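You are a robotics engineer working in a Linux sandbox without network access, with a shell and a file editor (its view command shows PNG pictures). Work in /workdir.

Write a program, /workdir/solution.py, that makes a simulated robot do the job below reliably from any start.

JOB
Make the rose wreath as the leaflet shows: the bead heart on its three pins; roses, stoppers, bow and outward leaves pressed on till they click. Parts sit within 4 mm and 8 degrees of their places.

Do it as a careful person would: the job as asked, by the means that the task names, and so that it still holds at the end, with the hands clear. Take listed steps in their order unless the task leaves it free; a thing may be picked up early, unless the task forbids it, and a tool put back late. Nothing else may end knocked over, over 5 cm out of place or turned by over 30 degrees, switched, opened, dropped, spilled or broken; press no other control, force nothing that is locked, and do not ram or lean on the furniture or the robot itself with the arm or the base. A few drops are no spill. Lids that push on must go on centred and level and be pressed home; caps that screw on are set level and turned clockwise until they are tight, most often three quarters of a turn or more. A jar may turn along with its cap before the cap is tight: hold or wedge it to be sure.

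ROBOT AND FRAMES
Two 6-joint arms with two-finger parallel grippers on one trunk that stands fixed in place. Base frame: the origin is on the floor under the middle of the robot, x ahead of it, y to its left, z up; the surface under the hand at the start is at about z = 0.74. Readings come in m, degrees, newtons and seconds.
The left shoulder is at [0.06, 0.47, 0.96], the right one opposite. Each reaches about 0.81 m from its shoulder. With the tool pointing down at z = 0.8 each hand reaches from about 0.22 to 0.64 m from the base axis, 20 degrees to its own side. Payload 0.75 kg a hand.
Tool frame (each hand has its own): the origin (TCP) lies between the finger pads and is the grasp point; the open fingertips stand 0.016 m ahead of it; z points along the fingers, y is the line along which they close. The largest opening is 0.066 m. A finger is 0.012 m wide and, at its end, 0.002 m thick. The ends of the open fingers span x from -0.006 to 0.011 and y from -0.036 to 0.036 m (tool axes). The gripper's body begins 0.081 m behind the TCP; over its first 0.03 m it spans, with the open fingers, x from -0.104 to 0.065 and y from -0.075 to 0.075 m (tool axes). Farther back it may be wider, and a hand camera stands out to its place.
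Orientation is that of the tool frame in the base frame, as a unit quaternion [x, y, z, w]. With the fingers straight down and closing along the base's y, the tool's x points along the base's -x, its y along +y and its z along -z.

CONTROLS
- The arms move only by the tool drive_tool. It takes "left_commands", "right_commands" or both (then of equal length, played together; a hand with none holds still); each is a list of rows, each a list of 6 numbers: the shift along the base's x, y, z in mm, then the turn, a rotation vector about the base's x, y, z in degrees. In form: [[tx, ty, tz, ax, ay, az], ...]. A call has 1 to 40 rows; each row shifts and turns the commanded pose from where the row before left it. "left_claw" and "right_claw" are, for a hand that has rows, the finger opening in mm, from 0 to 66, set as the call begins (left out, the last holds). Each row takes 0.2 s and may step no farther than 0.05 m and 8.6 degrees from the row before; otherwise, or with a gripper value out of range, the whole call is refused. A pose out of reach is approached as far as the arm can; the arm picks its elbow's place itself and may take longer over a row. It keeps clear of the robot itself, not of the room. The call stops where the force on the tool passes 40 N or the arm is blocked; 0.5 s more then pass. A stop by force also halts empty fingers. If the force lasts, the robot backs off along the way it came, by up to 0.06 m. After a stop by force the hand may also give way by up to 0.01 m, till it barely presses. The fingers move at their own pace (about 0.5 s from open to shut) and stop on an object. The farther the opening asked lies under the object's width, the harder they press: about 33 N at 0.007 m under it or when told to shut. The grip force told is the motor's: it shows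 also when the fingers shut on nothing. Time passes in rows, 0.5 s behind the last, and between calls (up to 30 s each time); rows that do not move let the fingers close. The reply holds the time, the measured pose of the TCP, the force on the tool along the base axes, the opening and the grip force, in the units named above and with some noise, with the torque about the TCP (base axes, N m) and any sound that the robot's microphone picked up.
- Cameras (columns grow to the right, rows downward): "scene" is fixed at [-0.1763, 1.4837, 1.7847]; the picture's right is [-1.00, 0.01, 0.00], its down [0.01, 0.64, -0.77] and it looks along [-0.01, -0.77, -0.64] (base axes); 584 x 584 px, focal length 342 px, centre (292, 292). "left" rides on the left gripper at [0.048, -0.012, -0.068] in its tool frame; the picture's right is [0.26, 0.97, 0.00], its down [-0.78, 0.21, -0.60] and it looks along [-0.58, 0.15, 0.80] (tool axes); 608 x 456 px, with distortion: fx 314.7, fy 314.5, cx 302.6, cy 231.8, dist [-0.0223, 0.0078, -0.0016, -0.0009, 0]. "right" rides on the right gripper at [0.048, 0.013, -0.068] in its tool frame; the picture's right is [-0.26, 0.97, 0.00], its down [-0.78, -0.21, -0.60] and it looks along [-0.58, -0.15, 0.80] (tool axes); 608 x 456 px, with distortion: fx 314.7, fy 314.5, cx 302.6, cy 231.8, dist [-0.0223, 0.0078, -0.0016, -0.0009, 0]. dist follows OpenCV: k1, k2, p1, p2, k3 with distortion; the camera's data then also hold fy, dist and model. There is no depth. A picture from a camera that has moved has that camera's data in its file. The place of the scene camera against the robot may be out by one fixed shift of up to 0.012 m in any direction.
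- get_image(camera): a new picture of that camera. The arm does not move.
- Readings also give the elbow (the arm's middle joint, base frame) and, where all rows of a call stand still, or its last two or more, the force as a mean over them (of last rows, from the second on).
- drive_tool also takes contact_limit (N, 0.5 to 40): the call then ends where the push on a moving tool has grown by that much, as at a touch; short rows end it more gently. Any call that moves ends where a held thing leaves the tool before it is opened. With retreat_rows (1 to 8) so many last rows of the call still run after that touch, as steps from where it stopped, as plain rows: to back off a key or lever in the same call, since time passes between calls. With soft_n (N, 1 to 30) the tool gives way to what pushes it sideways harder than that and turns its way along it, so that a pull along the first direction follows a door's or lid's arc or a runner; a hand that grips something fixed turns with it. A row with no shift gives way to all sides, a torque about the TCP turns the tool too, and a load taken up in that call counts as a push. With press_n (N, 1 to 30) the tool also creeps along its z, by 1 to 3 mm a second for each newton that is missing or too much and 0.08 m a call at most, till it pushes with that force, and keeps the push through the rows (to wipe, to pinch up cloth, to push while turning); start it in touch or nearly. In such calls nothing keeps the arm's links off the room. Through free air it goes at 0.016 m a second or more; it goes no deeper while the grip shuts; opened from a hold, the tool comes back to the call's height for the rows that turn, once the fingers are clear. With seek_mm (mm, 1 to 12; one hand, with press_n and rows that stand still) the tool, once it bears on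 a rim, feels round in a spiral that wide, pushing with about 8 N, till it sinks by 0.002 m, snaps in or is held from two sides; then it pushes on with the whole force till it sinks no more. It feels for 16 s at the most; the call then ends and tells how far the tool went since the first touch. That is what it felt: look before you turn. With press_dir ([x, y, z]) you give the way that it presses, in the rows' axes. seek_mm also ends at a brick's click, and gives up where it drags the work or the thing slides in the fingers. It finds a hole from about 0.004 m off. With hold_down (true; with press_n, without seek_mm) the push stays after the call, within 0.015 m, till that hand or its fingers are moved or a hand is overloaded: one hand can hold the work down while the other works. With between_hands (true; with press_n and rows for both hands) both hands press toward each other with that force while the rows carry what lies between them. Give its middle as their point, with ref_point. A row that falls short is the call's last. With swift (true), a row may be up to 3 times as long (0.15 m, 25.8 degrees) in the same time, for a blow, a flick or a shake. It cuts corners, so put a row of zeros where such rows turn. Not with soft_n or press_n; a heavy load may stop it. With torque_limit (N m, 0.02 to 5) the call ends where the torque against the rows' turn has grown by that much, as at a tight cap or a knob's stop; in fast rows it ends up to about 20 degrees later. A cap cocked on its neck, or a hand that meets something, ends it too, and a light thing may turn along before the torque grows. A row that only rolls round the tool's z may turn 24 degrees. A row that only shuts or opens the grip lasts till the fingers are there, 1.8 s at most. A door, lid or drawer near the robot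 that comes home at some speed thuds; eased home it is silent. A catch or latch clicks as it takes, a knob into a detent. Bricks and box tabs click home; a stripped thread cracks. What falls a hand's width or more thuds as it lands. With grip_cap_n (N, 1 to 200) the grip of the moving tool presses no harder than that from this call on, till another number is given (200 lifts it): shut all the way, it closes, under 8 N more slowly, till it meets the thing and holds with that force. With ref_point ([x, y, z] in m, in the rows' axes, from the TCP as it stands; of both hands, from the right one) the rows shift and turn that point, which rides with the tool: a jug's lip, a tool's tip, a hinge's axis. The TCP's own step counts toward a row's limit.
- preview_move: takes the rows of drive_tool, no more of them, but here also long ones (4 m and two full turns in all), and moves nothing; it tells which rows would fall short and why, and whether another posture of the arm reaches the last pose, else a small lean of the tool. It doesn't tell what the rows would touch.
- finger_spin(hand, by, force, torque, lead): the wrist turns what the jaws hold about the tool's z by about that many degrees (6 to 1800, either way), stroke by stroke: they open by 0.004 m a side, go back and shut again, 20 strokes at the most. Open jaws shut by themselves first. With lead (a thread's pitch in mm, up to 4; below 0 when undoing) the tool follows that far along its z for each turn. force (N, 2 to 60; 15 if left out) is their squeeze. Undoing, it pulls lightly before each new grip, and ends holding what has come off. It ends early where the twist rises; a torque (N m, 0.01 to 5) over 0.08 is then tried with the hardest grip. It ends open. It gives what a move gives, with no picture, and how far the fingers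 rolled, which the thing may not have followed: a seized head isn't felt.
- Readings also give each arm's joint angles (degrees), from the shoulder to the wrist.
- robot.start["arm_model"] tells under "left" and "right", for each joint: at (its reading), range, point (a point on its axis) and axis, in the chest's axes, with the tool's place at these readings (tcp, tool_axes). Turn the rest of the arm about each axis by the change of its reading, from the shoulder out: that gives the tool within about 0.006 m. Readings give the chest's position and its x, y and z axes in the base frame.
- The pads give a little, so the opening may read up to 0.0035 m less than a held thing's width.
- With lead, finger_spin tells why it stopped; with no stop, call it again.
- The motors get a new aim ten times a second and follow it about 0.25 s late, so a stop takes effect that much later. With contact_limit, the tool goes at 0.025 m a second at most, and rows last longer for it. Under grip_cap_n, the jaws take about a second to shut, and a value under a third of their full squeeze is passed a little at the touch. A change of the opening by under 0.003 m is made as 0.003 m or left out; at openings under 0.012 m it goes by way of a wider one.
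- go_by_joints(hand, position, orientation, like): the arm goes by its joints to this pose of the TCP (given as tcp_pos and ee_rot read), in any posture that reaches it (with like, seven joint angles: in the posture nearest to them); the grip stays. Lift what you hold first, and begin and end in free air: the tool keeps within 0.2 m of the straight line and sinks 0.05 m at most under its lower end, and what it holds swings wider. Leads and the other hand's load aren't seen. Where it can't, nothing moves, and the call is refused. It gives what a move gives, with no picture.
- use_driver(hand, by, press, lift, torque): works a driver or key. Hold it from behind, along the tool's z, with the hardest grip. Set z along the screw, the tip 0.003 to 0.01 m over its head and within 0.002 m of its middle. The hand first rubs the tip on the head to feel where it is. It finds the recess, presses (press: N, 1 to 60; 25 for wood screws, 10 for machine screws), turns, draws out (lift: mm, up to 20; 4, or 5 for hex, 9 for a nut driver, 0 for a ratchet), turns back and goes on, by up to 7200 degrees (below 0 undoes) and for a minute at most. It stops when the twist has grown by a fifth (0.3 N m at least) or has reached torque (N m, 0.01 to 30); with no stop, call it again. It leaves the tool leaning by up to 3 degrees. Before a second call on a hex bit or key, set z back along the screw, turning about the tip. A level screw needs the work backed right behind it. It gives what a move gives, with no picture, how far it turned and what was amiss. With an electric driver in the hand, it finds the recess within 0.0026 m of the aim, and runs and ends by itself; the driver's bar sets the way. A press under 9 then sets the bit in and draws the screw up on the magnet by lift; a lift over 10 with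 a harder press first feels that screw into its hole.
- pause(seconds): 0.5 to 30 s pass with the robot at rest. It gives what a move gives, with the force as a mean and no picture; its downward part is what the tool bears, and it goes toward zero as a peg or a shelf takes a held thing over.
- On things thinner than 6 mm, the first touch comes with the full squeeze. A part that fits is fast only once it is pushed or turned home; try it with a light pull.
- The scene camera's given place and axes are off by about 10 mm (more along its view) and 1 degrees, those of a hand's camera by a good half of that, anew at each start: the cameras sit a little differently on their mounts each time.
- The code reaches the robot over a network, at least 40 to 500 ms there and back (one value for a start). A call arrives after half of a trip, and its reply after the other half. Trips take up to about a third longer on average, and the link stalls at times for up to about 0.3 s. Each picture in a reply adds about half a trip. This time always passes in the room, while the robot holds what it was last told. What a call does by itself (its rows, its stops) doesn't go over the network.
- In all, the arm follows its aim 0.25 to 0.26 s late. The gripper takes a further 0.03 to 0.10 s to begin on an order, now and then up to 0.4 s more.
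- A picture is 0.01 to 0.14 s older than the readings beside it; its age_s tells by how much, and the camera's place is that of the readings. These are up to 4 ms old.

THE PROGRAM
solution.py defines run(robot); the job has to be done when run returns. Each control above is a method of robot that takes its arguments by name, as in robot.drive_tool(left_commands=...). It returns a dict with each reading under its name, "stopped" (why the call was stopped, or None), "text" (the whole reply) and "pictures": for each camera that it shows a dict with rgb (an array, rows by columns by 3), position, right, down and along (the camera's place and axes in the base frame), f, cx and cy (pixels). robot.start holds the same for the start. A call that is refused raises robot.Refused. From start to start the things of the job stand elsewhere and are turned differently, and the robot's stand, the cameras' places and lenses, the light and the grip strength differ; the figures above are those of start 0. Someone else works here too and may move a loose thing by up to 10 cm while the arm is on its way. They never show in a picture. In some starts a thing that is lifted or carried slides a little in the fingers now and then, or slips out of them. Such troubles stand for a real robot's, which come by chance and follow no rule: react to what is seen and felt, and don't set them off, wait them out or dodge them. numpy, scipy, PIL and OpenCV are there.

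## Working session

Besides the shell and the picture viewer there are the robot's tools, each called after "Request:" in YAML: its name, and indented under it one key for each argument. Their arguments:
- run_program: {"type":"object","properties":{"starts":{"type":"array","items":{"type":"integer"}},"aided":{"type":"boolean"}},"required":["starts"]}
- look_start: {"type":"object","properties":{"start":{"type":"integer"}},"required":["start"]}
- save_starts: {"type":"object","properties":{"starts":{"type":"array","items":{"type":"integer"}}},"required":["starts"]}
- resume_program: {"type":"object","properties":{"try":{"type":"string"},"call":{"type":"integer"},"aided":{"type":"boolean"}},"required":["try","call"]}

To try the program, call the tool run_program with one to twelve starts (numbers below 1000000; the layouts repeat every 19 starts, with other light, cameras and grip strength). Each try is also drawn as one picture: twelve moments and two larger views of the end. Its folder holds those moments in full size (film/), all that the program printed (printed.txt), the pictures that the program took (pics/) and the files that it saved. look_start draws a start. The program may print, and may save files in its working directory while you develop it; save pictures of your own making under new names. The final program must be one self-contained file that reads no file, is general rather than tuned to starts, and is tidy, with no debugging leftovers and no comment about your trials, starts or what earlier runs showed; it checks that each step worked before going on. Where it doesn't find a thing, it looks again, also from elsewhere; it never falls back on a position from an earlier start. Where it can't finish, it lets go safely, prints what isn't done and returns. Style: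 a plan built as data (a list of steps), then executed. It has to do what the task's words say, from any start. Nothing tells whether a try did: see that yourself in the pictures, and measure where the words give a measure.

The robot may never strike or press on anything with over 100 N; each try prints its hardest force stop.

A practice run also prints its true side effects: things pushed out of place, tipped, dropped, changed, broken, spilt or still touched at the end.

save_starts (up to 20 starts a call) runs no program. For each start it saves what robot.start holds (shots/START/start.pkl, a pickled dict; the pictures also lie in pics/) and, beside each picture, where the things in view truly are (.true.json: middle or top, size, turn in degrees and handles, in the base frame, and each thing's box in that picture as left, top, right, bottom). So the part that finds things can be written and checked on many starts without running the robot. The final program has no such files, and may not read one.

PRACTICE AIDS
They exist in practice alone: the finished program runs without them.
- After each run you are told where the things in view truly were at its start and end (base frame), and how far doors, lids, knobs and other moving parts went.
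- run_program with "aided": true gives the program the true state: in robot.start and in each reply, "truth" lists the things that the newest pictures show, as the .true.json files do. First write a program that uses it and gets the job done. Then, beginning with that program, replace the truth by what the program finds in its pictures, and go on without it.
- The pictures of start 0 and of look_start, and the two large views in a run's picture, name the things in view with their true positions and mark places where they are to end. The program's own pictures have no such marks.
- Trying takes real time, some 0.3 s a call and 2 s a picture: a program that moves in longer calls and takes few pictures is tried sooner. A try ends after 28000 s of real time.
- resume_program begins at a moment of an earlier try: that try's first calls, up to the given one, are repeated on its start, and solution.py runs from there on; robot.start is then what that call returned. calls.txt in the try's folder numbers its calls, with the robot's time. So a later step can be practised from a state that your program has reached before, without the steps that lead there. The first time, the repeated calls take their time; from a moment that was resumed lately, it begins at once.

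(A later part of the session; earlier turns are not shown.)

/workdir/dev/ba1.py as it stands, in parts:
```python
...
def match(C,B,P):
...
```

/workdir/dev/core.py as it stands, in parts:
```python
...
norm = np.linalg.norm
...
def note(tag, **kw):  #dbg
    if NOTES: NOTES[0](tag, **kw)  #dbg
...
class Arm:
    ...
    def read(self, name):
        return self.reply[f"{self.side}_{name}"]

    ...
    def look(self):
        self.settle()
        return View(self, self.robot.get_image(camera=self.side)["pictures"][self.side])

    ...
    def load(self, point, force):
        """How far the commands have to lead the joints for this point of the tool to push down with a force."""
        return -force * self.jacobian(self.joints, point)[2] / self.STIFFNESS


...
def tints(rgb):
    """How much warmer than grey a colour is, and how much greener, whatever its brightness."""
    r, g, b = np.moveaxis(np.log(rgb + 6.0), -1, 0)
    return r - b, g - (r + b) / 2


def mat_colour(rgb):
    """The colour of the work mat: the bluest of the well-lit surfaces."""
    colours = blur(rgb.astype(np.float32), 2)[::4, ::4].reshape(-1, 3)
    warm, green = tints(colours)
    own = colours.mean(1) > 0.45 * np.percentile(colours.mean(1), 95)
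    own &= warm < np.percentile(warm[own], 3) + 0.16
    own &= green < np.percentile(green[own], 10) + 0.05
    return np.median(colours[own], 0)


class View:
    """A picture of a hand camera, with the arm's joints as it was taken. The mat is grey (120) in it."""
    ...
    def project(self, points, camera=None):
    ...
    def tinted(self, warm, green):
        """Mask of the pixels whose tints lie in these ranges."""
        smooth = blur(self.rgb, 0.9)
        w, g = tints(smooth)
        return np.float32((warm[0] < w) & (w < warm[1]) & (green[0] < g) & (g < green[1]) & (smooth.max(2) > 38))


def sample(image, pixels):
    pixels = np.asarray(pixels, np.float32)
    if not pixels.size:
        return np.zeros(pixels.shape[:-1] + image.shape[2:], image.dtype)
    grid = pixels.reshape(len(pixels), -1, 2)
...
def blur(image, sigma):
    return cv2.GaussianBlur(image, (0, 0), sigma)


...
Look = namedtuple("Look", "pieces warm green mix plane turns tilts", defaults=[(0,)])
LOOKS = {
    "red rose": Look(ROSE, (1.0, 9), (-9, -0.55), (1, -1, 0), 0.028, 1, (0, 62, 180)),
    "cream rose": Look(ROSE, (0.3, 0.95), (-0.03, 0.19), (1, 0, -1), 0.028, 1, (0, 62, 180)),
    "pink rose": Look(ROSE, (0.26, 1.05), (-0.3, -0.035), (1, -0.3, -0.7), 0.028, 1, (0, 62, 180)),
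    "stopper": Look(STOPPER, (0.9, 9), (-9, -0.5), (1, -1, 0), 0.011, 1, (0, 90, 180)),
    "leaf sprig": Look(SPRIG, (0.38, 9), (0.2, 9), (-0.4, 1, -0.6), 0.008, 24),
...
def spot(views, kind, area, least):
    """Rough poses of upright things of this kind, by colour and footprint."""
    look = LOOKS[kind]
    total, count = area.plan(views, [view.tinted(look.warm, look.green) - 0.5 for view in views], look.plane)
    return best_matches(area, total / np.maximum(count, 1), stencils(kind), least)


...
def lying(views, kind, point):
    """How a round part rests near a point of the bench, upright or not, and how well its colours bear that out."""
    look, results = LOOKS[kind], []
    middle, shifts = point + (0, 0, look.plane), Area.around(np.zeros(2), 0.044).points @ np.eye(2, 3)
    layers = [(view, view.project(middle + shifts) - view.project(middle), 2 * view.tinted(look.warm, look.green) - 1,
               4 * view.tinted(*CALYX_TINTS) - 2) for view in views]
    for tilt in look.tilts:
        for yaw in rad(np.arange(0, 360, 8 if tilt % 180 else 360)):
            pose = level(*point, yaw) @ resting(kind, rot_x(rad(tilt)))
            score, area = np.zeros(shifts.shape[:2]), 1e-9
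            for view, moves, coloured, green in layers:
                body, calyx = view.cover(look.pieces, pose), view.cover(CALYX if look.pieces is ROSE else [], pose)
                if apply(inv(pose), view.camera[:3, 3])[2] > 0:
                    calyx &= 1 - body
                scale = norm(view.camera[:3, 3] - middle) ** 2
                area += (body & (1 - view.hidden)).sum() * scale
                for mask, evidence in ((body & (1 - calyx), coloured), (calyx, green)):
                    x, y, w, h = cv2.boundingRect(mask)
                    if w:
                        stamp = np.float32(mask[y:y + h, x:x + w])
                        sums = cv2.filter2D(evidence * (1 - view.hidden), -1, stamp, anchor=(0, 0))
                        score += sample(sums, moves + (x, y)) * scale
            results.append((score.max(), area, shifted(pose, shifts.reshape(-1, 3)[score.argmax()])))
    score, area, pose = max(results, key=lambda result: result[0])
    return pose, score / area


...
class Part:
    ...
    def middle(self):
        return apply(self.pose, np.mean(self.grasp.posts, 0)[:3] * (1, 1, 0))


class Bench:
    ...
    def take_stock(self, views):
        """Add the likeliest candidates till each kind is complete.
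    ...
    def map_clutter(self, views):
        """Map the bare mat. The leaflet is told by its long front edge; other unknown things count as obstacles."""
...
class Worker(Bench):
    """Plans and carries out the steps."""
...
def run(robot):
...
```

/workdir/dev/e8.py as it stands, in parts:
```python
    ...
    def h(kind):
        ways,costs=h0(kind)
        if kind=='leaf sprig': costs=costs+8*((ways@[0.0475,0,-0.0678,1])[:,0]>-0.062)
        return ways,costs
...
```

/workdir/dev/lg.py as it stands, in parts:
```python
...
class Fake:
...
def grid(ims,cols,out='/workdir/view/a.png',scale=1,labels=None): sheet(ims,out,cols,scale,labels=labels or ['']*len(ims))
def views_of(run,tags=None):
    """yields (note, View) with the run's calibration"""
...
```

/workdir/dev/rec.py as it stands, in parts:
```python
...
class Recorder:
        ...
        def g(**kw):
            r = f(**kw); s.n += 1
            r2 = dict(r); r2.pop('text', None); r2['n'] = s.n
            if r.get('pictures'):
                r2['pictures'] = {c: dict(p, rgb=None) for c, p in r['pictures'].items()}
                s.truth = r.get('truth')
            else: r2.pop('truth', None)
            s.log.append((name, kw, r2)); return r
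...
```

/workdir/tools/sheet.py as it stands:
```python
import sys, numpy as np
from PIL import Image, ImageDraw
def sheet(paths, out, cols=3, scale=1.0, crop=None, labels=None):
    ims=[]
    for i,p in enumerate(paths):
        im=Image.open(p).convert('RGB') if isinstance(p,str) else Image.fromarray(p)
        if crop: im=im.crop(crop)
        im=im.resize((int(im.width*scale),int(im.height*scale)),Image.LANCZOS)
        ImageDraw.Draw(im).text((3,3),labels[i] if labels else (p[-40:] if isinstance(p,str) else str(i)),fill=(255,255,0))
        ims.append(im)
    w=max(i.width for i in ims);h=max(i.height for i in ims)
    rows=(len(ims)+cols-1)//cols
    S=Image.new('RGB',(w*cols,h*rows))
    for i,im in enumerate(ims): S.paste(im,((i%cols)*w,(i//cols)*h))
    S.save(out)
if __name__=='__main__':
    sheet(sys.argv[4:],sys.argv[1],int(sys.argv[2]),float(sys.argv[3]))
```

```bash
cd /workdir; awk '/^pink rose \[78.0, 91.0\]/{p=1} p' runs/025_start76/out.txt | grep -v "^     \|   form \|^pink rose:" | sed "s/np.float32//g; s/'bead heart'.*//" | cut -c1-260 | head -30
```

```text
pink rose [78.0, 91.0] right from [576.0, -82.0] cost 6.06 lean 22.0 via [324.0, 36.0] call 418
   inspect [0.52, -0.54] 0.76 157
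   at [1.33, -0.58, 0.48] 0.6 
   shut [0.33, 0.7, -0.18] [0.01, 0.02, -0.9] 0.68 w 43.6 g 33.2 grip [12.45, -0.13, 34.92]
   held [0.09, -0.02, -0.17] [-0.0, 0.0, 0.0] q 0.65 0.65 57 w 43.6
   set [0.42, -0.01, -0.02]
pink rose [78.0, 91.0] left from [324.42, 35.99] cost 0.06 lean 0.0 via None call 436
   inspect [-0.0, -0.0] 0.0 168
TROUBLE the pink rose is no longer where it was call 440 [(None, 'snap', 0.0601, [0.323, 0.043, 0.82])]
   strays pink rose [((0.178), [466.0, -434.0]), ((0.162), [358.0, -22.0]), ((0.049), [456.0, -542.0]), ((0.019), [340.0, -446.0]), ((0.0), [796.0, -28.0])]
survey {'red rose': [], 'cream rose': [], 'pink rose': [[358, -22, '?']], 
EXAMINE pink rose [358.0, -22.0] 3 tilt 180.0 score 0.27 call 479
TROUBLE what was taken for a pink rose is none call 479 [(None, 'snap', 0.0655, [0.308, -0.012, 0.847])]
   strays pink rose [((0.242), [360.0, -16.0]), ((0.029), [538.0, -528.0]), ((0.019), [342.0, -452.0]), ((0.016), [456.0, -550.0]), ((0.0), [326.0, -542.0])]
survey {'red rose': [], 'cream rose': [], 'pink rose': [[360, -16, '?']], 
EXAMINE pink rose [360.0, -16.0] 3 tilt 180.0 score 0.28 call 518
TROUBLE what was taken for a pink rose is none call 518 [(None, 'snap', 0.0655, [0.311, -0.005, 0.846])]
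   strays pink rose [((0.226), [360.0, -18.0]), ((0.161), [466.0, -434.0]), ((0.045), [458.0, -548.0]), ((0.028), [560.0, -534.0]), ((0.018), [340.0, -446.0])]
survey {'red rose': [], 'cream rose': [], 'pink rose': [[360, -18, '?']], 
EXAMINE pink rose [360.0, -18.0] 3 tilt 180.0 score 0.28 call 556
TROUBLE what was taken for a pink rose is none call 556 [(None, 'snap', 0.0655, [0.309, -0.007, 0.846])]
   strays pink rose [((0.179), [466.0, -434.0]), ((0.166), [358.0, -22.0]), ((0.05), [456.0, -542.0]), ((0.02), [340.0, -446.0]), ((0.0), [792.0, -26.0])]
survey {'red rose': [], 'cream rose': [], 'pink rose': [[464, -434]], 
pink rose [78.0, 91.0] right from [464.0, -434.0] cost 5.08 lean 8.0 via [324.0, 36.0] call 584
   inspect [11.08, 0.28] 0.43 153
   inspect [-1.12, 2.13] 0.32 167
TROUBLE the pink rose is no longer where it was call 588 [(None, 'snap', 0.0596, [0.453, -0.435, 0.825])]
   strays pink rose [((0.246), [360.0, -16.0]), ((0.019), [342.0, -452.0]), ((0.015), [458.0, -550.0]), ((0.0), [326.0, -540.0])]
survey {'red rose': [], 'cream rose': [], 'pink rose': [[448, -412]], 
pink rose [78.0, 91.0] right from [448.0, -412.0] cost 5.08 lean 8.0 via [260.0, -44.0] call 617
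```

View /workdir/runs/025_start76/film.png

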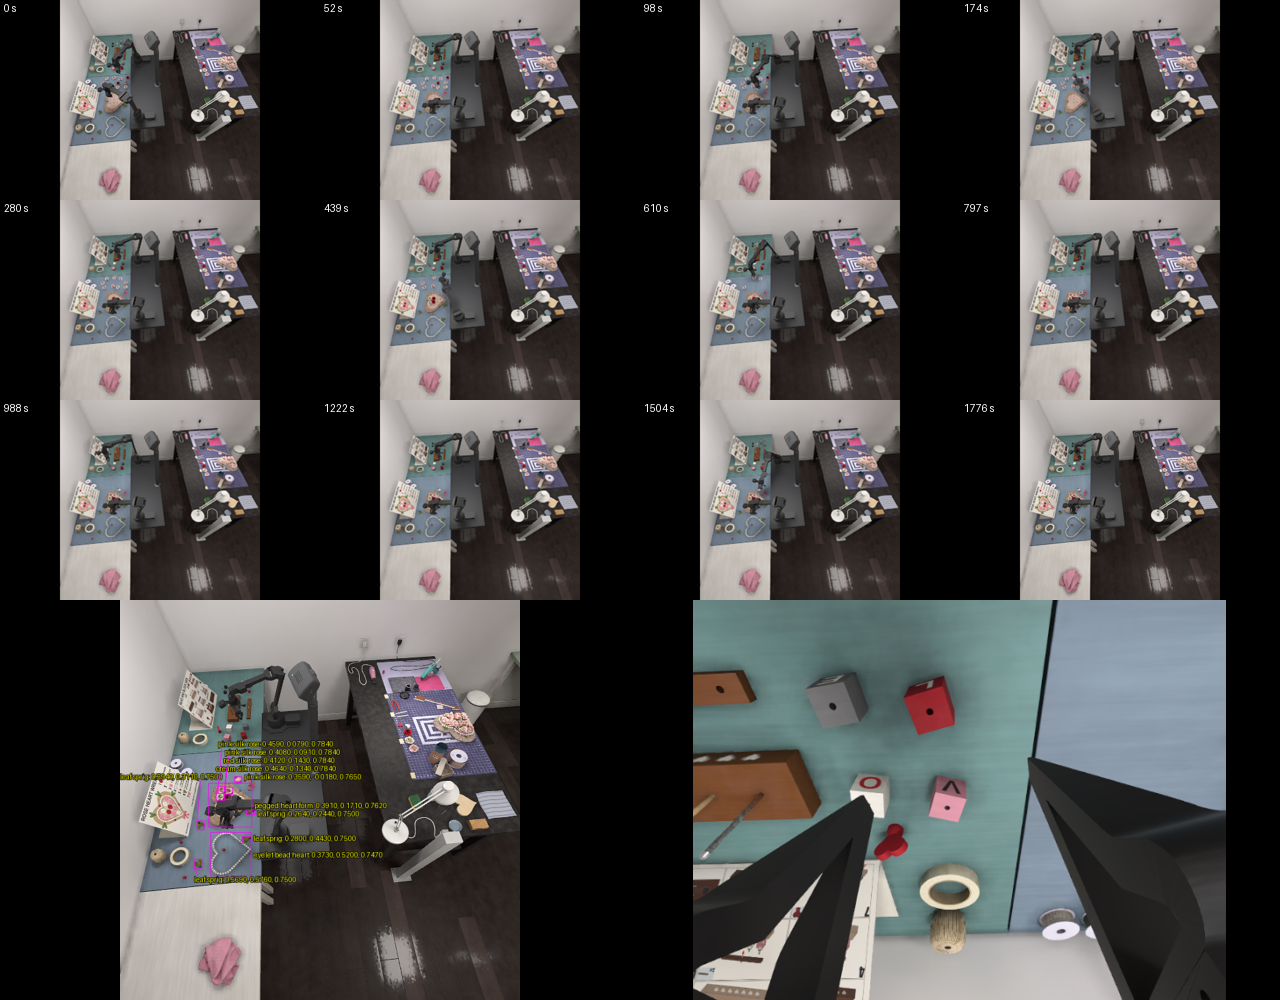

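```bash
cd /workdir; cat > /tmp/v2.py <<'E'
import sys;sys.path.insert(0,'/workdir/dev')
from lg import *
ims=[];labs=[]
for run,idx in(('025_start69',(0,1,2,3,4,5)),('025_start76',(0,1,2))):
    V,arms,form=views_of(run,('examine',))
    print(run,{h:a.mat_colour.round(0) for h,a in arms.items()})
    for i in idx:
        v=V[i];look=LOOKS[v.note['kind']];p=v.note['point']+(0,0,0.02)
        m=v.tinted(look.warm,look.green);w,g=tints(blur(v.rgb,0.9))
        c=v.project(p).astype(int);sl=np.s_[max(c[1]-75,0):c[1]+75,max(c[0]-75,0):c[0]+75]
        a=v.raw[sl].copy();b=a.copy();b[m[sl]>0]=(0,255,0)
        ims.append(cv2.resize(np.hstack([a,b]),None,fx=1.4,fy=1.4));labs.append(run[9:]+v.arm.side)
        s2=np.s_[c[1]-20:c[1]+20,c[0]-20:c[0]+20]
        print(np.percentile(w[s2],[5,25,50,75,95]).round(2),np.percentile(g[s2],[5,25,50,75,95]).round(2),np.percentile(v.raw[s2].max(2),[25,50,75]))
grid(ims,3,labels=labs)
E
python3 /tmp/v2.py
```

```text
025_start69 {'left': array([112., 120., 135.], dtype=float32), 'right': array([158., 176., 198.], dtype=float32)}
[0.35 0.44 0.58 0.69 0.81] [0.02 0.04 0.07 0.1  0.13] [120. 141. 180.]
[0.23 0.32 0.53 0.65 0.73] [0.01 0.03 0.06 0.09 0.1 ] [149.75 182.   255.  ]
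[0.25 0.4  0.54 0.64 0.74] [0.02 0.04 0.07 0.09 0.11] [151.   187.5  235.25]
[0.37 0.48 0.61 0.71 0.8 ] [0.03 0.05 0.08 0.1  0.13] [133. 155. 196.]
[0.24 0.35 0.53 0.63 0.71] [0.01 0.03 0.06 0.08 0.1 ] [149. 173. 253.]
[0.24 0.38 0.55 0.64 0.72] [0.01 0.04 0.07 0.09 0.1 ] [152. 189. 242.]
025_start76 {'left': array([ 94., 106., 119.], dtype=float32), 'right': array([114., 126., 138.], dtype=float32)}
[0.44 0.52 0.58 0.61 0.64] [-0.14 -0.13 -0.11  0.29  0.4 ] [ 72. 139. 149.]
[0.41 0.52 0.55 0.57 0.62] [-0.13  0.07  0.36  0.38  0.42] [ 68.  99. 107.]
[0.41 0.48 0.54 0.57 0.62] [-0.16 -0.14 -0.12 -0.1  -0.1 ] [166. 201. 219.]
```

View /workdir/view/a.png

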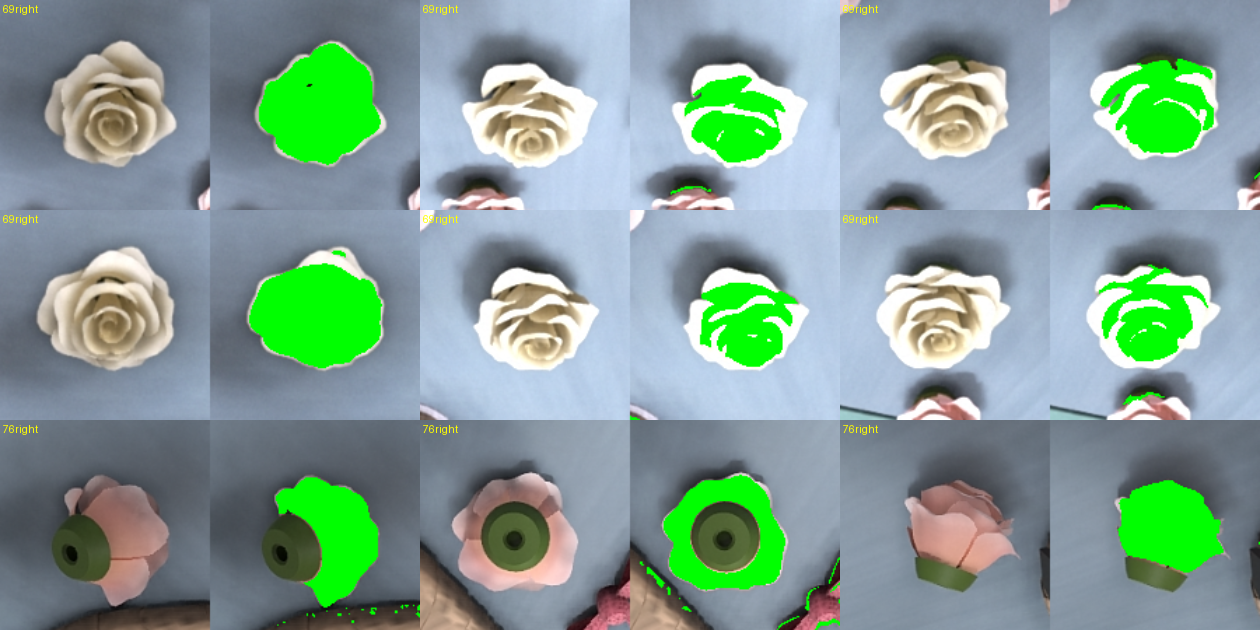

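```bash
cd /workdir; cat > /tmp/v3.py <<'E'
import sys;sys.path.insert(0,'/workdir/dev')
import core
from lg import *
import time
V,arms,form=views_of('025_start76',('examine',));V=V[:3]
print([t for t in V[0].truth if 'pink' in t['name'] and t['centre'][2]<0.78])
for tilt in range(100,181,10):
    core.LOOKS['pink rose']=core.LOOKS['pink rose']._replace(tilts=(tilt,));t0=time.time()
    pose,s=lying(V,'pink rose',V[0].note['point']);print(tilt,round(s,2),pose[:3,3].round(4),round(time.time()-t0,1))
M=[]
for r in sorted(os.listdir('/workdir/runs')):
    if int(r[:3]) in(14,17,19,20,24,25):
        try: a=load(r)[1]
        except Exception: continue
        M+=[(int(x.mat_colour[2]),r[:3]+'/'+r[9:]+h[0]) for h,x in a.items()]
M=sorted(set(M));print(M[:6],M[len(M)//2],M[-12:])
E
python3 /tmp/v3.py
```

```text
Traceback (most recent call last):
  File "/tmp/v3.py", line 6, in <module>
    print([t for t in V[0].truth if 'pink' in t['name'] and t['centre'][2]<0.78])
                      ^^^^^^^^^^
TypeError: 'NoneType' object is not iterable
```

```bash
cd /workdir; sed -i '/V\[0\].truth/d' /tmp/v3.py; python3 /tmp/v3.py
```

```text
100 0.41 [ 0.3751 -0.0316  0.7634] 3.4
110 0.55 [ 0.3742 -0.0328  0.7676] 3.4
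120 0.71 [ 0.3712 -0.0315  0.7726] 3.3
130 0.82 [ 0.3699 -0.0329  0.7765] 3.4
140 0.85 [ 0.3703 -0.0315  0.7794] 3.3
150 0.76 [ 0.3685 -0.0289  0.781 ] 3.3
160 0.61 [ 0.3675 -0.0287  0.7824] 3.5
170 0.45 [ 0.367  -0.0264  0.7828] 3.7
180 0.27 [ 0.366 -0.026  0.782] 0.2
[(93, '017/2l'), (93, '019/28r'), (94, '017/14l'), (96, '025/72r'), (99, '020/52l'), (100, '025/71l')] (124, '020/38l') [(151, '025/68l'), (154, '024/63r'), (155, '024/58r'), (156, '014/8r'), (156, '017/13r'), (156, '017/8r'), (156, '019/20r'), (160, '017/12r'), (172, '025/77r'), (176, '024/67r'), (177, '024/60r'), (198, '025/69r')]
```

```bash
cd /workdir; cp dev/core.py /tmp/core_025.py; python3 - <<'E'
import sys;sys.path.insert(0,'/tmp');from ed import *
sub('src/c_view.py','''        return np.float32((warm[0] < w) & (w < warm[1]) & (green[0] < g) & (g < green[1]) & (smooth.max(2) > 38))
''','''        return np.float32((warm[0] < w) & (w < warm[1]) & (green[0] < g) & (g < green[1]) & (smooth.max(2) > 38))

    def coloured(self, look):
        """How far each pixel speaks for a thing, from 0 to 1. Overexposure bleaches colours, so there it is open."""
        bleached = self.tinted((look.warm[0] - 0.2, look.warm[1]), (look.green[0] - 0.03, look.green[1] + 0.15))
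        return np.maximum(self.tinted(look.warm, look.green), 0.6 * bleached * (self.raw[..., 0] > 245))
''')
sub('src/f_find.py','[view.tinted(look.warm, look.green) - 0.5 for view in views], look.plane)','[view.coloured(look) - 0.5 for view in views], look.plane)')
sub('src/f_find.py','2 * view.tinted(look.warm, look.green) - 1,','2 * view.coloured(look) - 1,')
s=open('src/e_shapes.py').read().replace('0.028, 1, (0, 62, 180))','0.028, 1, ROSE_TILTS)').replace('LOOKS = {','ROSE_TILTS = (0, 62, 98, 136, 180)\nLOOKS = {');open('src/e_shapes.py','w').write(s)
E
python3 dev/build.py dev/rec.py dev/e8.py
cat > /tmp/sv.py <<'E'
import sys;sys.path.insert(0,'/workdir/dev')
import core,json
from lg import *
from multiprocessing import Pool
core.say=lambda *a,**k:None
new=core.View.coloured
def job(a):
    run,target,old=a
    core.View.coloured=(lambda v,l:v.tinted(l.warm,l.green)) if old else new
    V,arms,form=views_of(run,('survey',));V=V[:8];b=Worker(Fake(load(run)[0][0][2]));b.form=form
    if target:
        g={h:target/a.mat_colour[2] for h,a in arms.items()}
        for h,a in arms.items(): a.mat_colour=a.mat_colour*g[h]
        for v in V: v.raw=np.clip(v.raw*g[v.arm.side],0,255).astype(np.uint8)
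    b.take_stock(V);b.map_clutter(V)
    return [(p.kind,p.middle[:2],p.sure) for p in b.parts],b.leaflet is not None,b.bare.mean(),len(b.clutter)
if __name__=='__main__':
    runs=[r for r in sorted(os.listdir('/workdir/runs')) if r[:3] in sys.argv[1].split(',')]
    configs=eval(sys.argv[2])
    with Pool(2) as p:
        for run in runs:
            O=p.map(job,[(run,*c) for c in configs]);out=[]
            for parts,leaf,bare,cl in O:
                miss=[k[:4] for k,m,s in O[0][0] if not any(k==k2 and norm(m-m2)<0.012 for k2,m2,_ in parts)]
                out.append('%d%s%s%s b%.2f c%d'%(len(parts),''.join('?'+k[:2] for k,m,s in parts if not s),''.join(' -'+k for k in miss),'' if leaf else ' NOLEAF',bare,cl))
            print(run[9:],' | '.join(out),flush=True)
E
time OMP_NUM_THREADS=1 python3 /tmp/sv.py 025 "[(0,0),(0,1),(200,0),(200,1),(230,0),(75,0)]"
```

```text
57 20 b0.57 c802 | 20 b0.57 c802 | 20 b0.57 c803 | 20?cr?cr?pi?pi b0.57 c803 | 20 b0.57 c801 | 20 b0.57 c799
68 20 b0.55 c513 | 20?cr b0.55 c513 | 20?cr b0.55 c510 | 20?cr?cr?pi?pi b0.55 c507 | 20?cr b0.55 c513 | 20?cr b0.55 c509
69 20?cr b0.54 c542 | 20?cr?cr?pi?pi b0.54 c542 | 20?cr b0.54 c542 | 20?cr?cr?pi?pi b0.54 c542 | 20?cr b0.54 c544 | 20?cr?cr?pi?pi b0.54 c541
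70 20 b0.54 c601 | 20 b0.54 c601 | 20 b0.54 c606 | 20?cr?cr?cr?pi?pi?pi?pi?pi b0.54 c606 | 20 b0.54 c610 | 20 b0.54 c602
71 20 b0.51 c558 | 20 b0.51 c558 | 20 b0.51 c565 | 20?cr?cr?cr?pi?pi?pi?pi b0.51 c565 | 20?cr b0.51 c570 | 20 b0.51 c556
72 20 b0.54 c517 | 20 b0.54 c517 | 20 b0.54 c526 | 20?cr?cr?pi?pi?pi b0.54 c526 | 20?pi b0.53 c549 | 20 b0.54 c517
73 20 b0.47 c597 | 20 b0.47 c597 | 20 b0.47 c603 | 20?cr?cr?cr?pi?pi?pi?pi?pi b0.47 c602 | 20?cr?pi?pi b0.47 c639 | 20 b0.47 c597
74 20 b0.54 c539 | 20 b0.54 c539 | 20 b0.54 c541 | 20?cr?cr?cr?pi?pi b0.54 c539 | 20 b0.54 c541 | 20 b0.54 c538
75 20 b0.53 c496 | 20 b0.53 c496 | 20 b0.53 c498 | 20?cr?cr?pi?pi?pi?pi b0.53 c498 | 20?pi b0.53 c502 | 20 b0.53 c491
76 20 b0.57 c823 | 20 b0.57 c823 | 20 b0.57 c826 | 20?cr?cr?cr?pi?pi?pi?pi b0.57 c826 | 20 b0.57 c828 | 20 b0.57 c824
77 20?st b0.49 c316 | 20?st b0.49 c316 | 20?st b0.49 c318 | 20?st b0.49 c318 | 20?st b0.49 c318 | 20?st b0.49 c316
78 20 b0.53 c532 | 20 b0.53 c532 | 20 b0.53 c531 | 20?cr?cr?cr?pi?pi b0.53 c531 | 20 b0.53 c530 | 20 b0.53 c533
real	8m7.731s
user	15m13.270s
sys	0m42.125s
```

```bash
cd /workdir; cat > /tmp/ex.py <<'E'
import sys;sys.path.insert(0,'/workdir/dev')
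import core,re
from lg import *
from multiprocessing import Pool
core.say=lambda *a,**k:None
def job(run):
    L=[l for l in open(f'/workdir/runs/{run}/out.txt') if l.startswith('EXAMINE')]
    if not L: return []
    V,arms,form=views_of(run,('examine',));out=[];groups={}
    for v in V: groups.setdefault(tuple(v.note['point']),[]).append(v)
    for p,g in list(groups.items())[:4]:
        if 'rose' not in g[0].note['kind']: continue
        g=g[:3];pose,s=lying(g,g[0].note['kind'],np.array(p))
        old=[re.search(r'tilt (\S+) score (\S+)',l).groups() for l in L if '[%s, %s]'%(round(p[0]*1e3,2),round(p[1]*1e3,2)) in l]
        out.append('%s %s %s old %s new %.0f %.2f'%(run,g[0].note['kind'][:4],(np.array(p[:2])*1e3).round(),old[:1],np.degrees(np.arccos(pose[2,2])),s))
    return out
if __name__=='__main__':
    runs=[r for r in sorted(os.listdir('/workdir/runs')) if r[:3] in('019','020','024','025')]
    with Pool(2) as p:
        for o in p.imap(job,runs):
            for l in o: print(l,flush=True)
E
time OMP_NUM_THREADS=1 python3 /tmp/ex.py
```

```text
019_start20 pink [ 336. -258.] old [('0.0', '0.7')] new 0 0.71
019_start22 red  [ 468. -358.] old [('62.0', '0.62')] new 62 0.63
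019_start22 red  [ 295. -312.] old [('0.0', '0.58')] new 0 0.57
019_start23 red  [ 218. -346.] old [('62.0', '0.6')] new 62 0.61
019_start23 red  [ 597. -125.] old [('0.0', '0.61')] new 0 0.59
019_start23 crea [ 320. -210.] old [('62.0', '0.67')] new 62 0.68
019_start23 crea [ 292. -172.] old [('0.0', '0.59')] new 0 0.59
019_start24 pink [ 300. -130.] old [('62.0', '0.73')] new 62 0.75
019_start24 pink [ 290. -237.] old [('0.0', '0.7')] new 0 0.69
019_start29 crea [ 540. -206.] old [('180.0', '0.7')] new 180 0.72
019_start29 crea [ 351. -219.] old [('62.0', '0.67')] new 62 0.66
019_start29 crea [ 353. -202.] old [('0.0', '0.7')] new 0 0.65
019_start29 pink [ 506. -316.] old [('62.0', '0.7')] new 62 0.70
019_start34 pink [344. -76.] old [('0.0', '0.75')] new 0 0.74
019_start36 pink [ 252. -154.] old [('0.0', '0.78')] new 0 0.78
019_start37 crea [ 660. -328.] old [('62.0', '0.52')] new 62 0.52
019_start37 crea [ 358. -251.] old [('0.0', '0.59')] new 0 0.59
020_start38 red  [ 236. -234.] old [('0.0', '0.64')] new 0 0.64
020_start41 pink [ 342. -218.] old [('62.0', '0.84')] new 62 0.85
020_start41 pink [ 276. -236.] old [('0.0', '0.75')] new 0 0.74
020_start44 red  [ 228. -154.] old [('62.0', '0.53')] new 62 0.54
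020_start44 red  [ 388. -268.] old [('0.0', '0.62')] new 0 0.61
020_start44 crea [ 466. -148.] old [('62.0', '0.69')] new 62 0.68
020_start44 crea [ 341. -267.] old [('0.0', '0.69')] new 0 0.70
020_start54 red  [ 224. -372.] old [('0.0', '0.64')] new 0 0.65
024_start57 red  [ 378. -138.] old [('0.0', '0.65')] new 0 0.63
024_start57 red  [ 376. -138.] old [('0.0', '0.65')] new 0 0.63
024_start60 crea [ 258. -228.] old [('0.0', '0.54')] new 0 0.60
024_start60 crea [ 440. -142.] old [('0.0', '0.35')] new 0 0.53
024_start60 pink [ 348. -164.] old [('0.0', '0.67')] new 0 0.72
025_start68 crea [ 358. -258.] old [('0.0', '0.58')] new 0 0.58
025_start69 crea [ 400. -258.] old [('0.0', '0.34')] new 0 0.56
025_start69 crea [ 616. -296.] old [('0.0', '0.23')] new 0 0.50
025_start69 crea [788. 302.] old [('62.0', '0.13')] new 62 0.13
025_start69 crea [ 616. -298.] old [('0.0', '0.25')] new 0 0.51
025_start73 red  [ 224. -372.] old [('0.0', '0.64')] new 0 0.64
025_start76 pink [358. -22.] old [('180.0', '0.27')] new 136 0.86
025_start76 pink [360. -16.] old [('180.0', '0.28')] new 136 0.90
025_start76 pink [360. -18.] old [('180.0', '0.28')] new 136 0.89
025_start76 pink [360. -20.] old [('180.0', '0.27')] new 136 0.87
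real	3m43.415s
user	6m54.630s
sys	0m2.449s
```

```bash
cd /workdir; awk '/call 368$/,/^bead/' runs/025_start77/out.txt | cut -c1-130 | grep -v "near" | head -40; cat > /tmp/v4.py <<'E'
import sys;sys.path.insert(0,'/workdir/dev')
from lg import *
ims=[];labs=[]
for run,n in(('025_start77',368),('025_start75',220)):
    V,arms,form=views_of(run,('shut','carried'))
    V=[v for v in V if v.n>n][:3]
    for v in V: ims.append(cv2.resize(v.raw,None,fx=0.7,fy=0.7,interpolation=cv2.INTER_AREA));labs.append('%s %d'%(run,v.n))
grid(ims,3,labels=labs)
E
python3 /tmp/v4.py
```

```text
pink rose [78.0, 91.0] left from [217.37, 14.75] cost 0.38 lean 8.0 via None call 368
   inspect [-0.05, -0.32] 0.91 214
   at [-1.7, 0.3, 0.51] 1 
   shut [0.91, 0.27, 0.28] [0.04, -0.23, -0.96] 0.81 w 43.3 g 25.5 grip [7.73, 0.02, 35.23]
   held [1.44, -0.66, -7.4] [0.0, -0.0, -0.0] q 0.07 0.09 90 w 42.9
   held [1.23, -0.5, -6.99] [0.0, -0.0, -0.01] q 0.08 0.09 90 w 42.9
   form [1.16, 0.77] -0.92 q 0.84 155
     in [0.19, 0.73, 28.78] rot [0.1, -0.2, 0.1] F [-4.1, 3.9, 19.2] 
     more [1.19, 0.28, 28.66] rot [-0.0, -0.5, 0.1] F [-2.8, 2.8, 20.4] 
     in [1.76, -0.49, 28.61] rot [-0.3, -1.1, -0.1] F [-1.6, 1.8, 19.1] 
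     more [1.97, -0.7, 28.61] rot [-0.3, -1.1, -0.1] F [-5.8, 6.8, 19.6] 
     in [2.16, -1.17, 28.76] rot [-0.1, -1.4, -0.0] F [-2.6, 3.0, 18.5] 
     more [2.27, -1.47, 28.76] rot [-0.1, -1.4, -0.0] F [-2.2, 2.6, 20.7] 
     in [1.85, -1.79, 28.67] rot [0.3, -1.7, -0.0] F [-4.7, 5.9, 18.1] 
     more [1.94, -2.2, 28.6] rot [0.1, -1.7, 0.2] F [-3.7, 6.1, 19.6] 
     in [1.26, -1.94, 28.42] rot [0.9, -1.6, -0.0] F [-4.7, 4.8, 18.5] 
     more [1.38, -2.4, 28.33] rot [0.8, -1.6, -0.2] F [-3.6, 5.0, 20.7] 
     in [0.98, -2.45, 28.39] rot [1.0, -1.8, -0.1] F [0.1, -1.7, 18.4] 
     more [1.05, -2.56, 28.31] rot [0.8, -1.7, -0.0] F [1.1, -2.2, 21.5] 
   held [1.58, 0.23, -7.36] [-0.01, -0.0, 0.01] q 0.16 0.26 90 w 42.9
   held [1.7, 0.1, -7.68] [-0.01, 0.0, 0.03] q 0.18 0.32 90 w 42.9
   form [-0.64, 0.38] -0.54 q 0.79 302
     in [-2.33, -1.3, 27.68] rot [-0.1, 0.5, -0.0] F [-9.9, 8.2, 20.0] 
     more [-1.96, -1.9, 27.9] rot [-0.2, 0.5, 0.0] F [-9.7, 7.6, 20.7] 
     in [-1.94, -3.22, 27.35] rot [-0.6, 0.9, -0.2] F [-9.7, 8.5, 19.8] 
     more [-1.51, -3.64, 27.26] rot [-0.6, 0.9, -0.5] F [-10.4, 8.4, 20.8] 
     in [-0.5, -3.69, 27.56] rot [-1.3, 1.6, -0.1] F [-5.5, 3.0, 18.9] 
     more [-0.24, -3.83, 27.56] rot [-1.2, 1.6, -0.1] F [-9.0, 5.0, 20.9] 
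     in [0.28, -3.67, 27.68] rot [-1.4, 1.8, -0.1] F [-3.6, 0.6, 18.4] 
     more [0.5, -3.58, 27.68] rot [-1.4, 1.8, -0.4] F [-3.1, -0.7, 21.1] 
     in [-1.67, 7.07, 8.45] rot [0.2, 3.1, 0.3] F [0.4, -1.2, 5.7] 
     down [-1.73, 7.2, 7.85] rot [0.1, 3.1, 0.3] F [0.8, -2.7, 15.3] snap
   drawn [2.02, -7.11, -0.0] [4.87, -1.67, -0.9]
bead heart [0.0, 0.0] left from [360.02, 331.0] cost 5.67 lean 7.0 via None call 436
```

View /workdir/view/a.png

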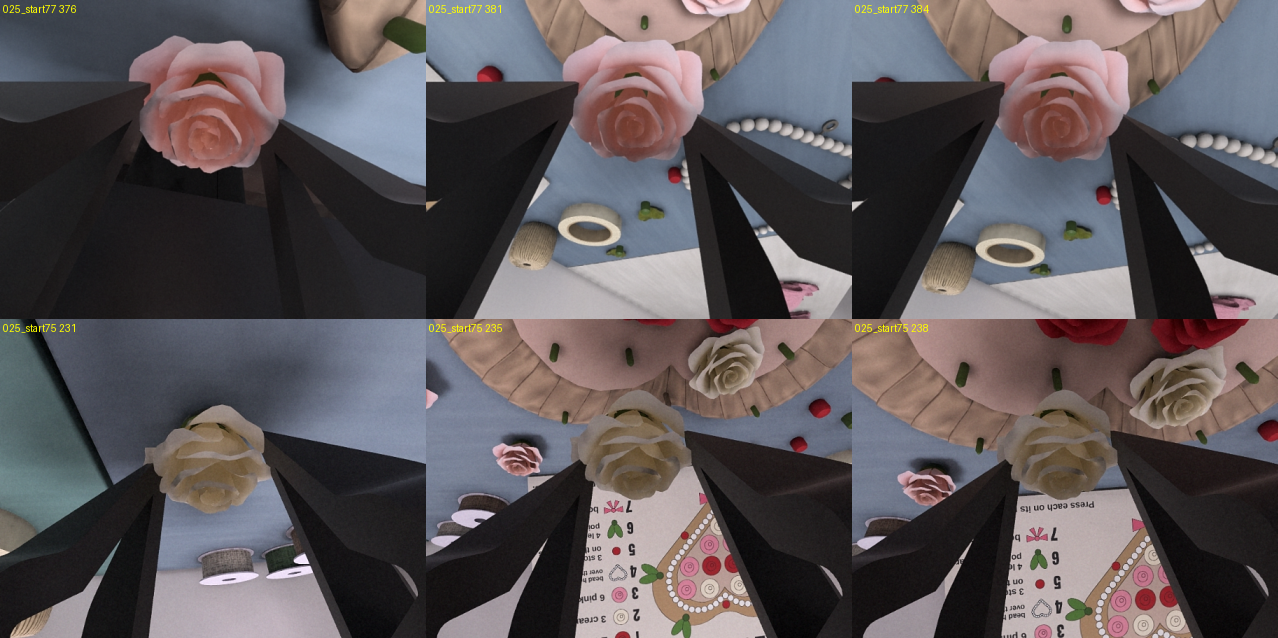

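```bash
cd /workdir; cat > /tmp/s3.py <<'E'
import glob,re,numpy as np,collections
rows=[]
for f in sorted(glob.glob('/workdir/runs/0*_start*/out.txt')):
    run=f.split('/')[-2]
    if int(run[:3])<17: continue
    L=open(f).read().split('\n');kind=None
    for i,l in enumerate(L):
        m=re.match(r'(\w+ ?\w*) \[.*\] (left|right) from .* lean ([\d.]+) via.*call (\d+)',l)
        if m: kind=m[1].split()[-1];call=m[4];cur=dict(run=run[:3]+'/'+run[9:],call=call,kind=kind,held=[],dabs=0,end=None);rows.append(cur)
        m=re.match(r'   held \[(.*?)\] \[(.*?)\] q (\S+) (\S+)',l)
        if m and kind: cur['held'].append((np.linalg.norm(eval(m[1])).round(1).item(),np.linalg.norm(eval(m[2])).round().item(),float(m[3])))
        if l.startswith('     in ') and kind: cur['dabs']+=1
        m=re.match(r'     (press \d+|down|in|more|again) \[(.*?)\].*snap',l)
        if m and kind: cur['end']=np.round(eval(m[2]),1).tolist()
for r in rows:
    if r['held'] and r['kind']!='heart' and (max(h[0] for h in r['held'])>2.2 or min(h[2] for h in r['held'])<0.3 or (r['end'] and r['end'][2]>2.5)): print(r['run'],r['call'],r['kind'],r['held'][:2],'dabs',r['dabs'],r['end'])
print(len(rows))
E
python3 /tmp/s3.py | awk '{print substr($0,1,120)}' | tail -75
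```

```text
017/13 1389 sprig [(0.0, 0.0, 0.0), (0.4, 0.0, 0.35)] dabs 3 None
017/13 1489 sprig [(0.4, 0.0, 0.3), (0.7, 6.0, 0.66)] dabs 18 None
017/13 1609 sprig [(0.5, 0.0, 0.57), (0.2, 0.0, 0.58)] dabs 6 None
017/13 1714 sprig [(0.2, 0.0, 0.62), (0.2, 0.0, 0.88)] dabs 3 None
017/13 1814 sprig [(0.4, 0.0, 0.79), (0.4, 0.0, 0.75)] dabs 9 None
017/16 330 rose [(2.9, 0.0, 0.37), (2.7, 0.0, 0.37)] dabs 1 [-0.3, 0.3, 0.8]
017/16 759 bow [(2.7, 2.0, 0.71), (2.6, 2.0, 0.72)] dabs 1 [1.0, 1.1, 0.1]
017/19 881 bow [(0.4, 0.0, 0.17), (0.5, 0.0, 0.17)] dabs 1 [-0.9, -0.8, 0.2]
019/23 936 sprig [(0.1, 0.0, 0.84), (0.2, 0.0, 0.83)] dabs 1 [-0.5, -0.5, 2.6]
019/24 745 stopper [(0.4, 7.0, 0.72), (0.5, 7.0, 0.72)] dabs 18 None
019/25 604 sprig [(2.5, 0.0, 0.62)] dabs 0 None
019/25 649 sprig [(1.2, 0.0, 0.75), (1.1, 0.0, 0.76)] dabs 1 [-1.5, 0.2, 2.9]
019/25 721 bow [(2.3, 5.0, 0.65), (2.9, 6.0, 0.66)] dabs 4 [0.1, 0.1, 2.4]
019/26 133 rose [(2.1, 0.0, 0.43), (2.9, 0.0, 0.3)] dabs 1 [-3.5, -4.5, -0.3]
019/26 379 rose [(1.0, 1.0, 0.24), (1.1, 0.0, 0.2)] dabs 1 [3.0, 0.2, 2.1]
019/26 711 bow [(2.1, 2.0, 0.57), (1.3, 2.0, 0.74)] dabs 1 [1.2, -1.7, 3.0]
019/29 354 rose [(0.1, 0.0, 0.23), (0.2, 0.0, 0.22)] dabs 1 [-2.2, -2.7, 0.9]
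019/29 459 rose [(0.1, 0.0, 0.27), (0.2, 0.0, 0.31)] dabs 1 [-0.5, 0.0, -0.3]
019/29 535 rose [(3.2, 2.0, 0.18), (3.1, 2.0, 0.21)] dabs 3 [1.1, -0.5, 3.4]
019/29 597 rose [(0.4, 0.0, 0.27)] dabs 0 None
019/29 614 rose [(0.9, 4.0, 0.24), (0.8, 4.0, 0.23)] dabs 3 [1.5, -1.1, 0.3]
019/32 709 bow [(4.2, 2.0, 0.52), (1.3, 0.0, 0.5)] dabs 1 [-1.6, -0.2, 5.0]
019/34 650 sprig [(1.0, 0.0, 0.78), (1.0, 0.0, 0.8)] dabs 1 [0.3, -0.6, 3.4]
019/36 480 rose [(1.3, 0.0, 0.0), (2.3, 0.0, 0.03)] dabs 1 [0.7, 0.8, 4.0]
019/36 645 sprig [(4.0, 0.0, 0.47)] dabs 0 None
019/36 691 sprig [(1.9, 0.0, 0.78), (2.4, 0.0, 0.56)] dabs 1 [-0.4, 0.3, 2.7]
019/36 743 bow [(2.6, 5.0, 0.68), (2.3, 5.0, 0.7)] dabs 1 [0.3, 0.3, -1.7]
019/37 136 rose [(3.5, 1.0, 0.56)] dabs 0 None
019/37 790 bow [(0.7, 2.0, 0.61), (0.6, 2.0, 0.68)] dabs 1 [-0.5, 0.7, 2.7]
020/38 228 rose [(0.3, 6.0, 0.28), (0.3, 6.0, 0.31)] dabs 1 [-2.8, 2.0, 0.0]
020/38 407 rose [(2.2, 0.0, 0.2), (1.6, 0.0, 0.16)] dabs 1 [1.5, -0.5, -0.2]
020/40 696 sprig [(2.5, 8.0, 0.89), (2.5, 8.0, 0.87)] dabs 1 [0.1, -0.1, 1.5]
020/41 356 rose [(0.1, 6.0, 0.24)] dabs 0 None
020/41 373 rose [(5.4, 0.0, 0.14), (5.4, 0.0, 0.24)] dabs 1 [1.9, -3.7, 6.0]
020/41 448 rose [(0.3, 0.0, 0.34), (0.4, 0.0, 0.29)] dabs 1 [-0.1, 0.4, 0.0]
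020/42 206 rose [(4.3, 0.0, 0.33), (4.2, 0.0, 0.32)] dabs 1 [-2.6, -1.3, -0.6]
020/44 657 stopper [(1.5, 9.0, 0.46), (0.8, 6.0, 0.71)] dabs 18 None
020/46 108 rose [(0.6, 0.0, 0.19), (4.4, 0.0, 0.08)] dabs 2 [1.5, 3.4, 5.2]
020/46 456 rose [(0.8, 0.0, 0.22)] dabs 0 None
020/46 649 sprig [(0.2, 2.0, 0.72), (0.2, 2.0, 0.73)] dabs 4 [-1.2, 2.5, 2.6]
020/49 134 rose [(0.6, 0.0, 0.29), (0.3, 0.0, 0.37)] dabs 1 [-2.0, -3.9, -0.2]
020/49 279 rose [(0.1, 0.0, 0.3), (0.1, 0.0, 0.27)] dabs 1 [0.3, 1.6, -0.5]
020/49 360 rose [(0.1, 0.0, 0.23)] dabs 0 None
020/52 721 bow [(0.7, 4.0, 0.55), (0.4, 4.0, 0.56)] dabs 1 [-0.4, -1.2, 2.6]
020/55 727 bow [(3.8, 7.0, 0.59), (3.5, 8.0, 0.64)] dabs 2 [-1.0, -0.4, -1.2]
022/54 258 bow [(1.1, 2.0, 0.77), (1.0, 2.0, 0.8)] dabs 18 None
024/56 203 rose [(0.8, 0.0, 0.22), (3.2, 0.0, 0.11)] dabs 1 [-2.7, -0.1, 4.4]
024/58 747 bow [(2.5, 6.0, 0.44), (3.7, 10.0, 0.69)] dabs 1 [1.0, 1.2, -1.9]
024/59 360 rose [(0.3, 0.0, 0.24)] dabs 0 None
024/59 626 stopper [(1.7, 0.0, 0.73), (2.3, 0.0, 0.78)] dabs 1 [1.1, 0.3, 1.3]
024/60 213 rose [(1.0, 0.0, 0.19), (1.0, 0.0, 0.15)] dabs 3 [-3.1, -1.4, -0.3]
024/60 454 rose [(0.2, 6.0, 0.18)] dabs 0 None
024/62 227 rose [(1.2, 2.0, 0.38), (0.6, 0.0, 0.28)] dabs 1 [-1.5, -2.3, 0.1]
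024/62 359 rose [(3.1, 0.0, 0.34), (3.7, 0.0, 0.32)] dabs 1 [-0.9, 2.1, -0.7]
024/63 90 rose [(0.1, 6.0, 0.21), (0.2, 6.0, 0.24)] dabs 1 [-0.9, -0.2, -0.0]
024/64 157 rose [(0.2, 0.0, 0.29)] dabs 0 None
024/64 343 rose [(0.5, 0.0, 0.22)] dabs 0 None
024/64 430 rose [(0.7, 0.0, 0.29), (0.8, 0.0, 0.36)] dabs 1 [0.5, 0.8, 0.2]
024/64 730 bow [(1.3, 3.0, 0.51), (2.5, 3.0, 0.53)] dabs 1 [0.3, -0.7, -0.0]
024/67 673 bow [(3.3, 4.0, 0.57), (3.2, 4.0, 0.56)] dabs 1 [2.8, -1.0, -2.7]
025/68 188 rose [(3.2, 0.0, 0.53), (3.2, 0.0, 0.56)] dabs 1 [-1.4, -2.3, -0.6]
025/68 421 rose [(3.7, 0.0, 0.34), (3.8, 0.0, 0.34)] dabs 1 [-2.4, 2.1, 1.3]
025/68 775 bow [(1.6, 5.0, 0.54), (4.7, 6.0, 0.49)] dabs 3 [-1.8, 0.0, -2.2]
025/70 202 rose [(1.2, 4.0, 0.23), (1.0, 4.0, 0.2)] dabs 1 [-1.1, -1.6, 0.6]
025/70 685 bow [(1.5, 3.0, 0.61), (1.9, 3.0, 0.68)] dabs 1 [-0.1, -1.0, 2.9]
025/71 241 rose [(0.7, 9.0, 0.18), (0.1, 8.0, 0.29)] dabs 1 [-2.8, -0.3, 0.1]
025/71 416 rose [(0.4, 0.0, 0.3), (0.3, 0.0, 0.29)] dabs 1 [1.2, -1.1, 0.4]
025/71 715 bow [(0.9, 0.0, 0.59), (0.7, 1.0, 0.34)] dabs 1 [0.1, -0.9, 2.9]
025/74 688 bow [(1.8, 12.0, 0.66), (2.4, 11.0, 0.77)] dabs 2 [0.1, 1.2, 1.6]
025/75 220 rose [(14.6, 0.0, 0.04), (13.3, 0.0, 0.02)] dabs 1 [1.0, 1.8, 6.8]
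025/77 170 rose [(0.4, 0.0, 0.3), (0.1, 0.0, 0.29)] dabs 1 [0.0, 1.1, 0.0]
025/77 245 rose [(0.3, 0.0, 0.26), (0.1, 0.0, 0.29)] dabs 1 [-0.6, -0.5, 0.2]
025/77 368 rose [(7.6, 0.0, 0.07), (7.1, 0.0, 0.08)] dabs 11 [-1.7, 7.2, 7.8]
025/77 692 sprig [(1.7, 4.0, 0.87), (2.5, 5.0, 0.77)] dabs 1 [-0.4, -0.9, 3.2]
1369
```

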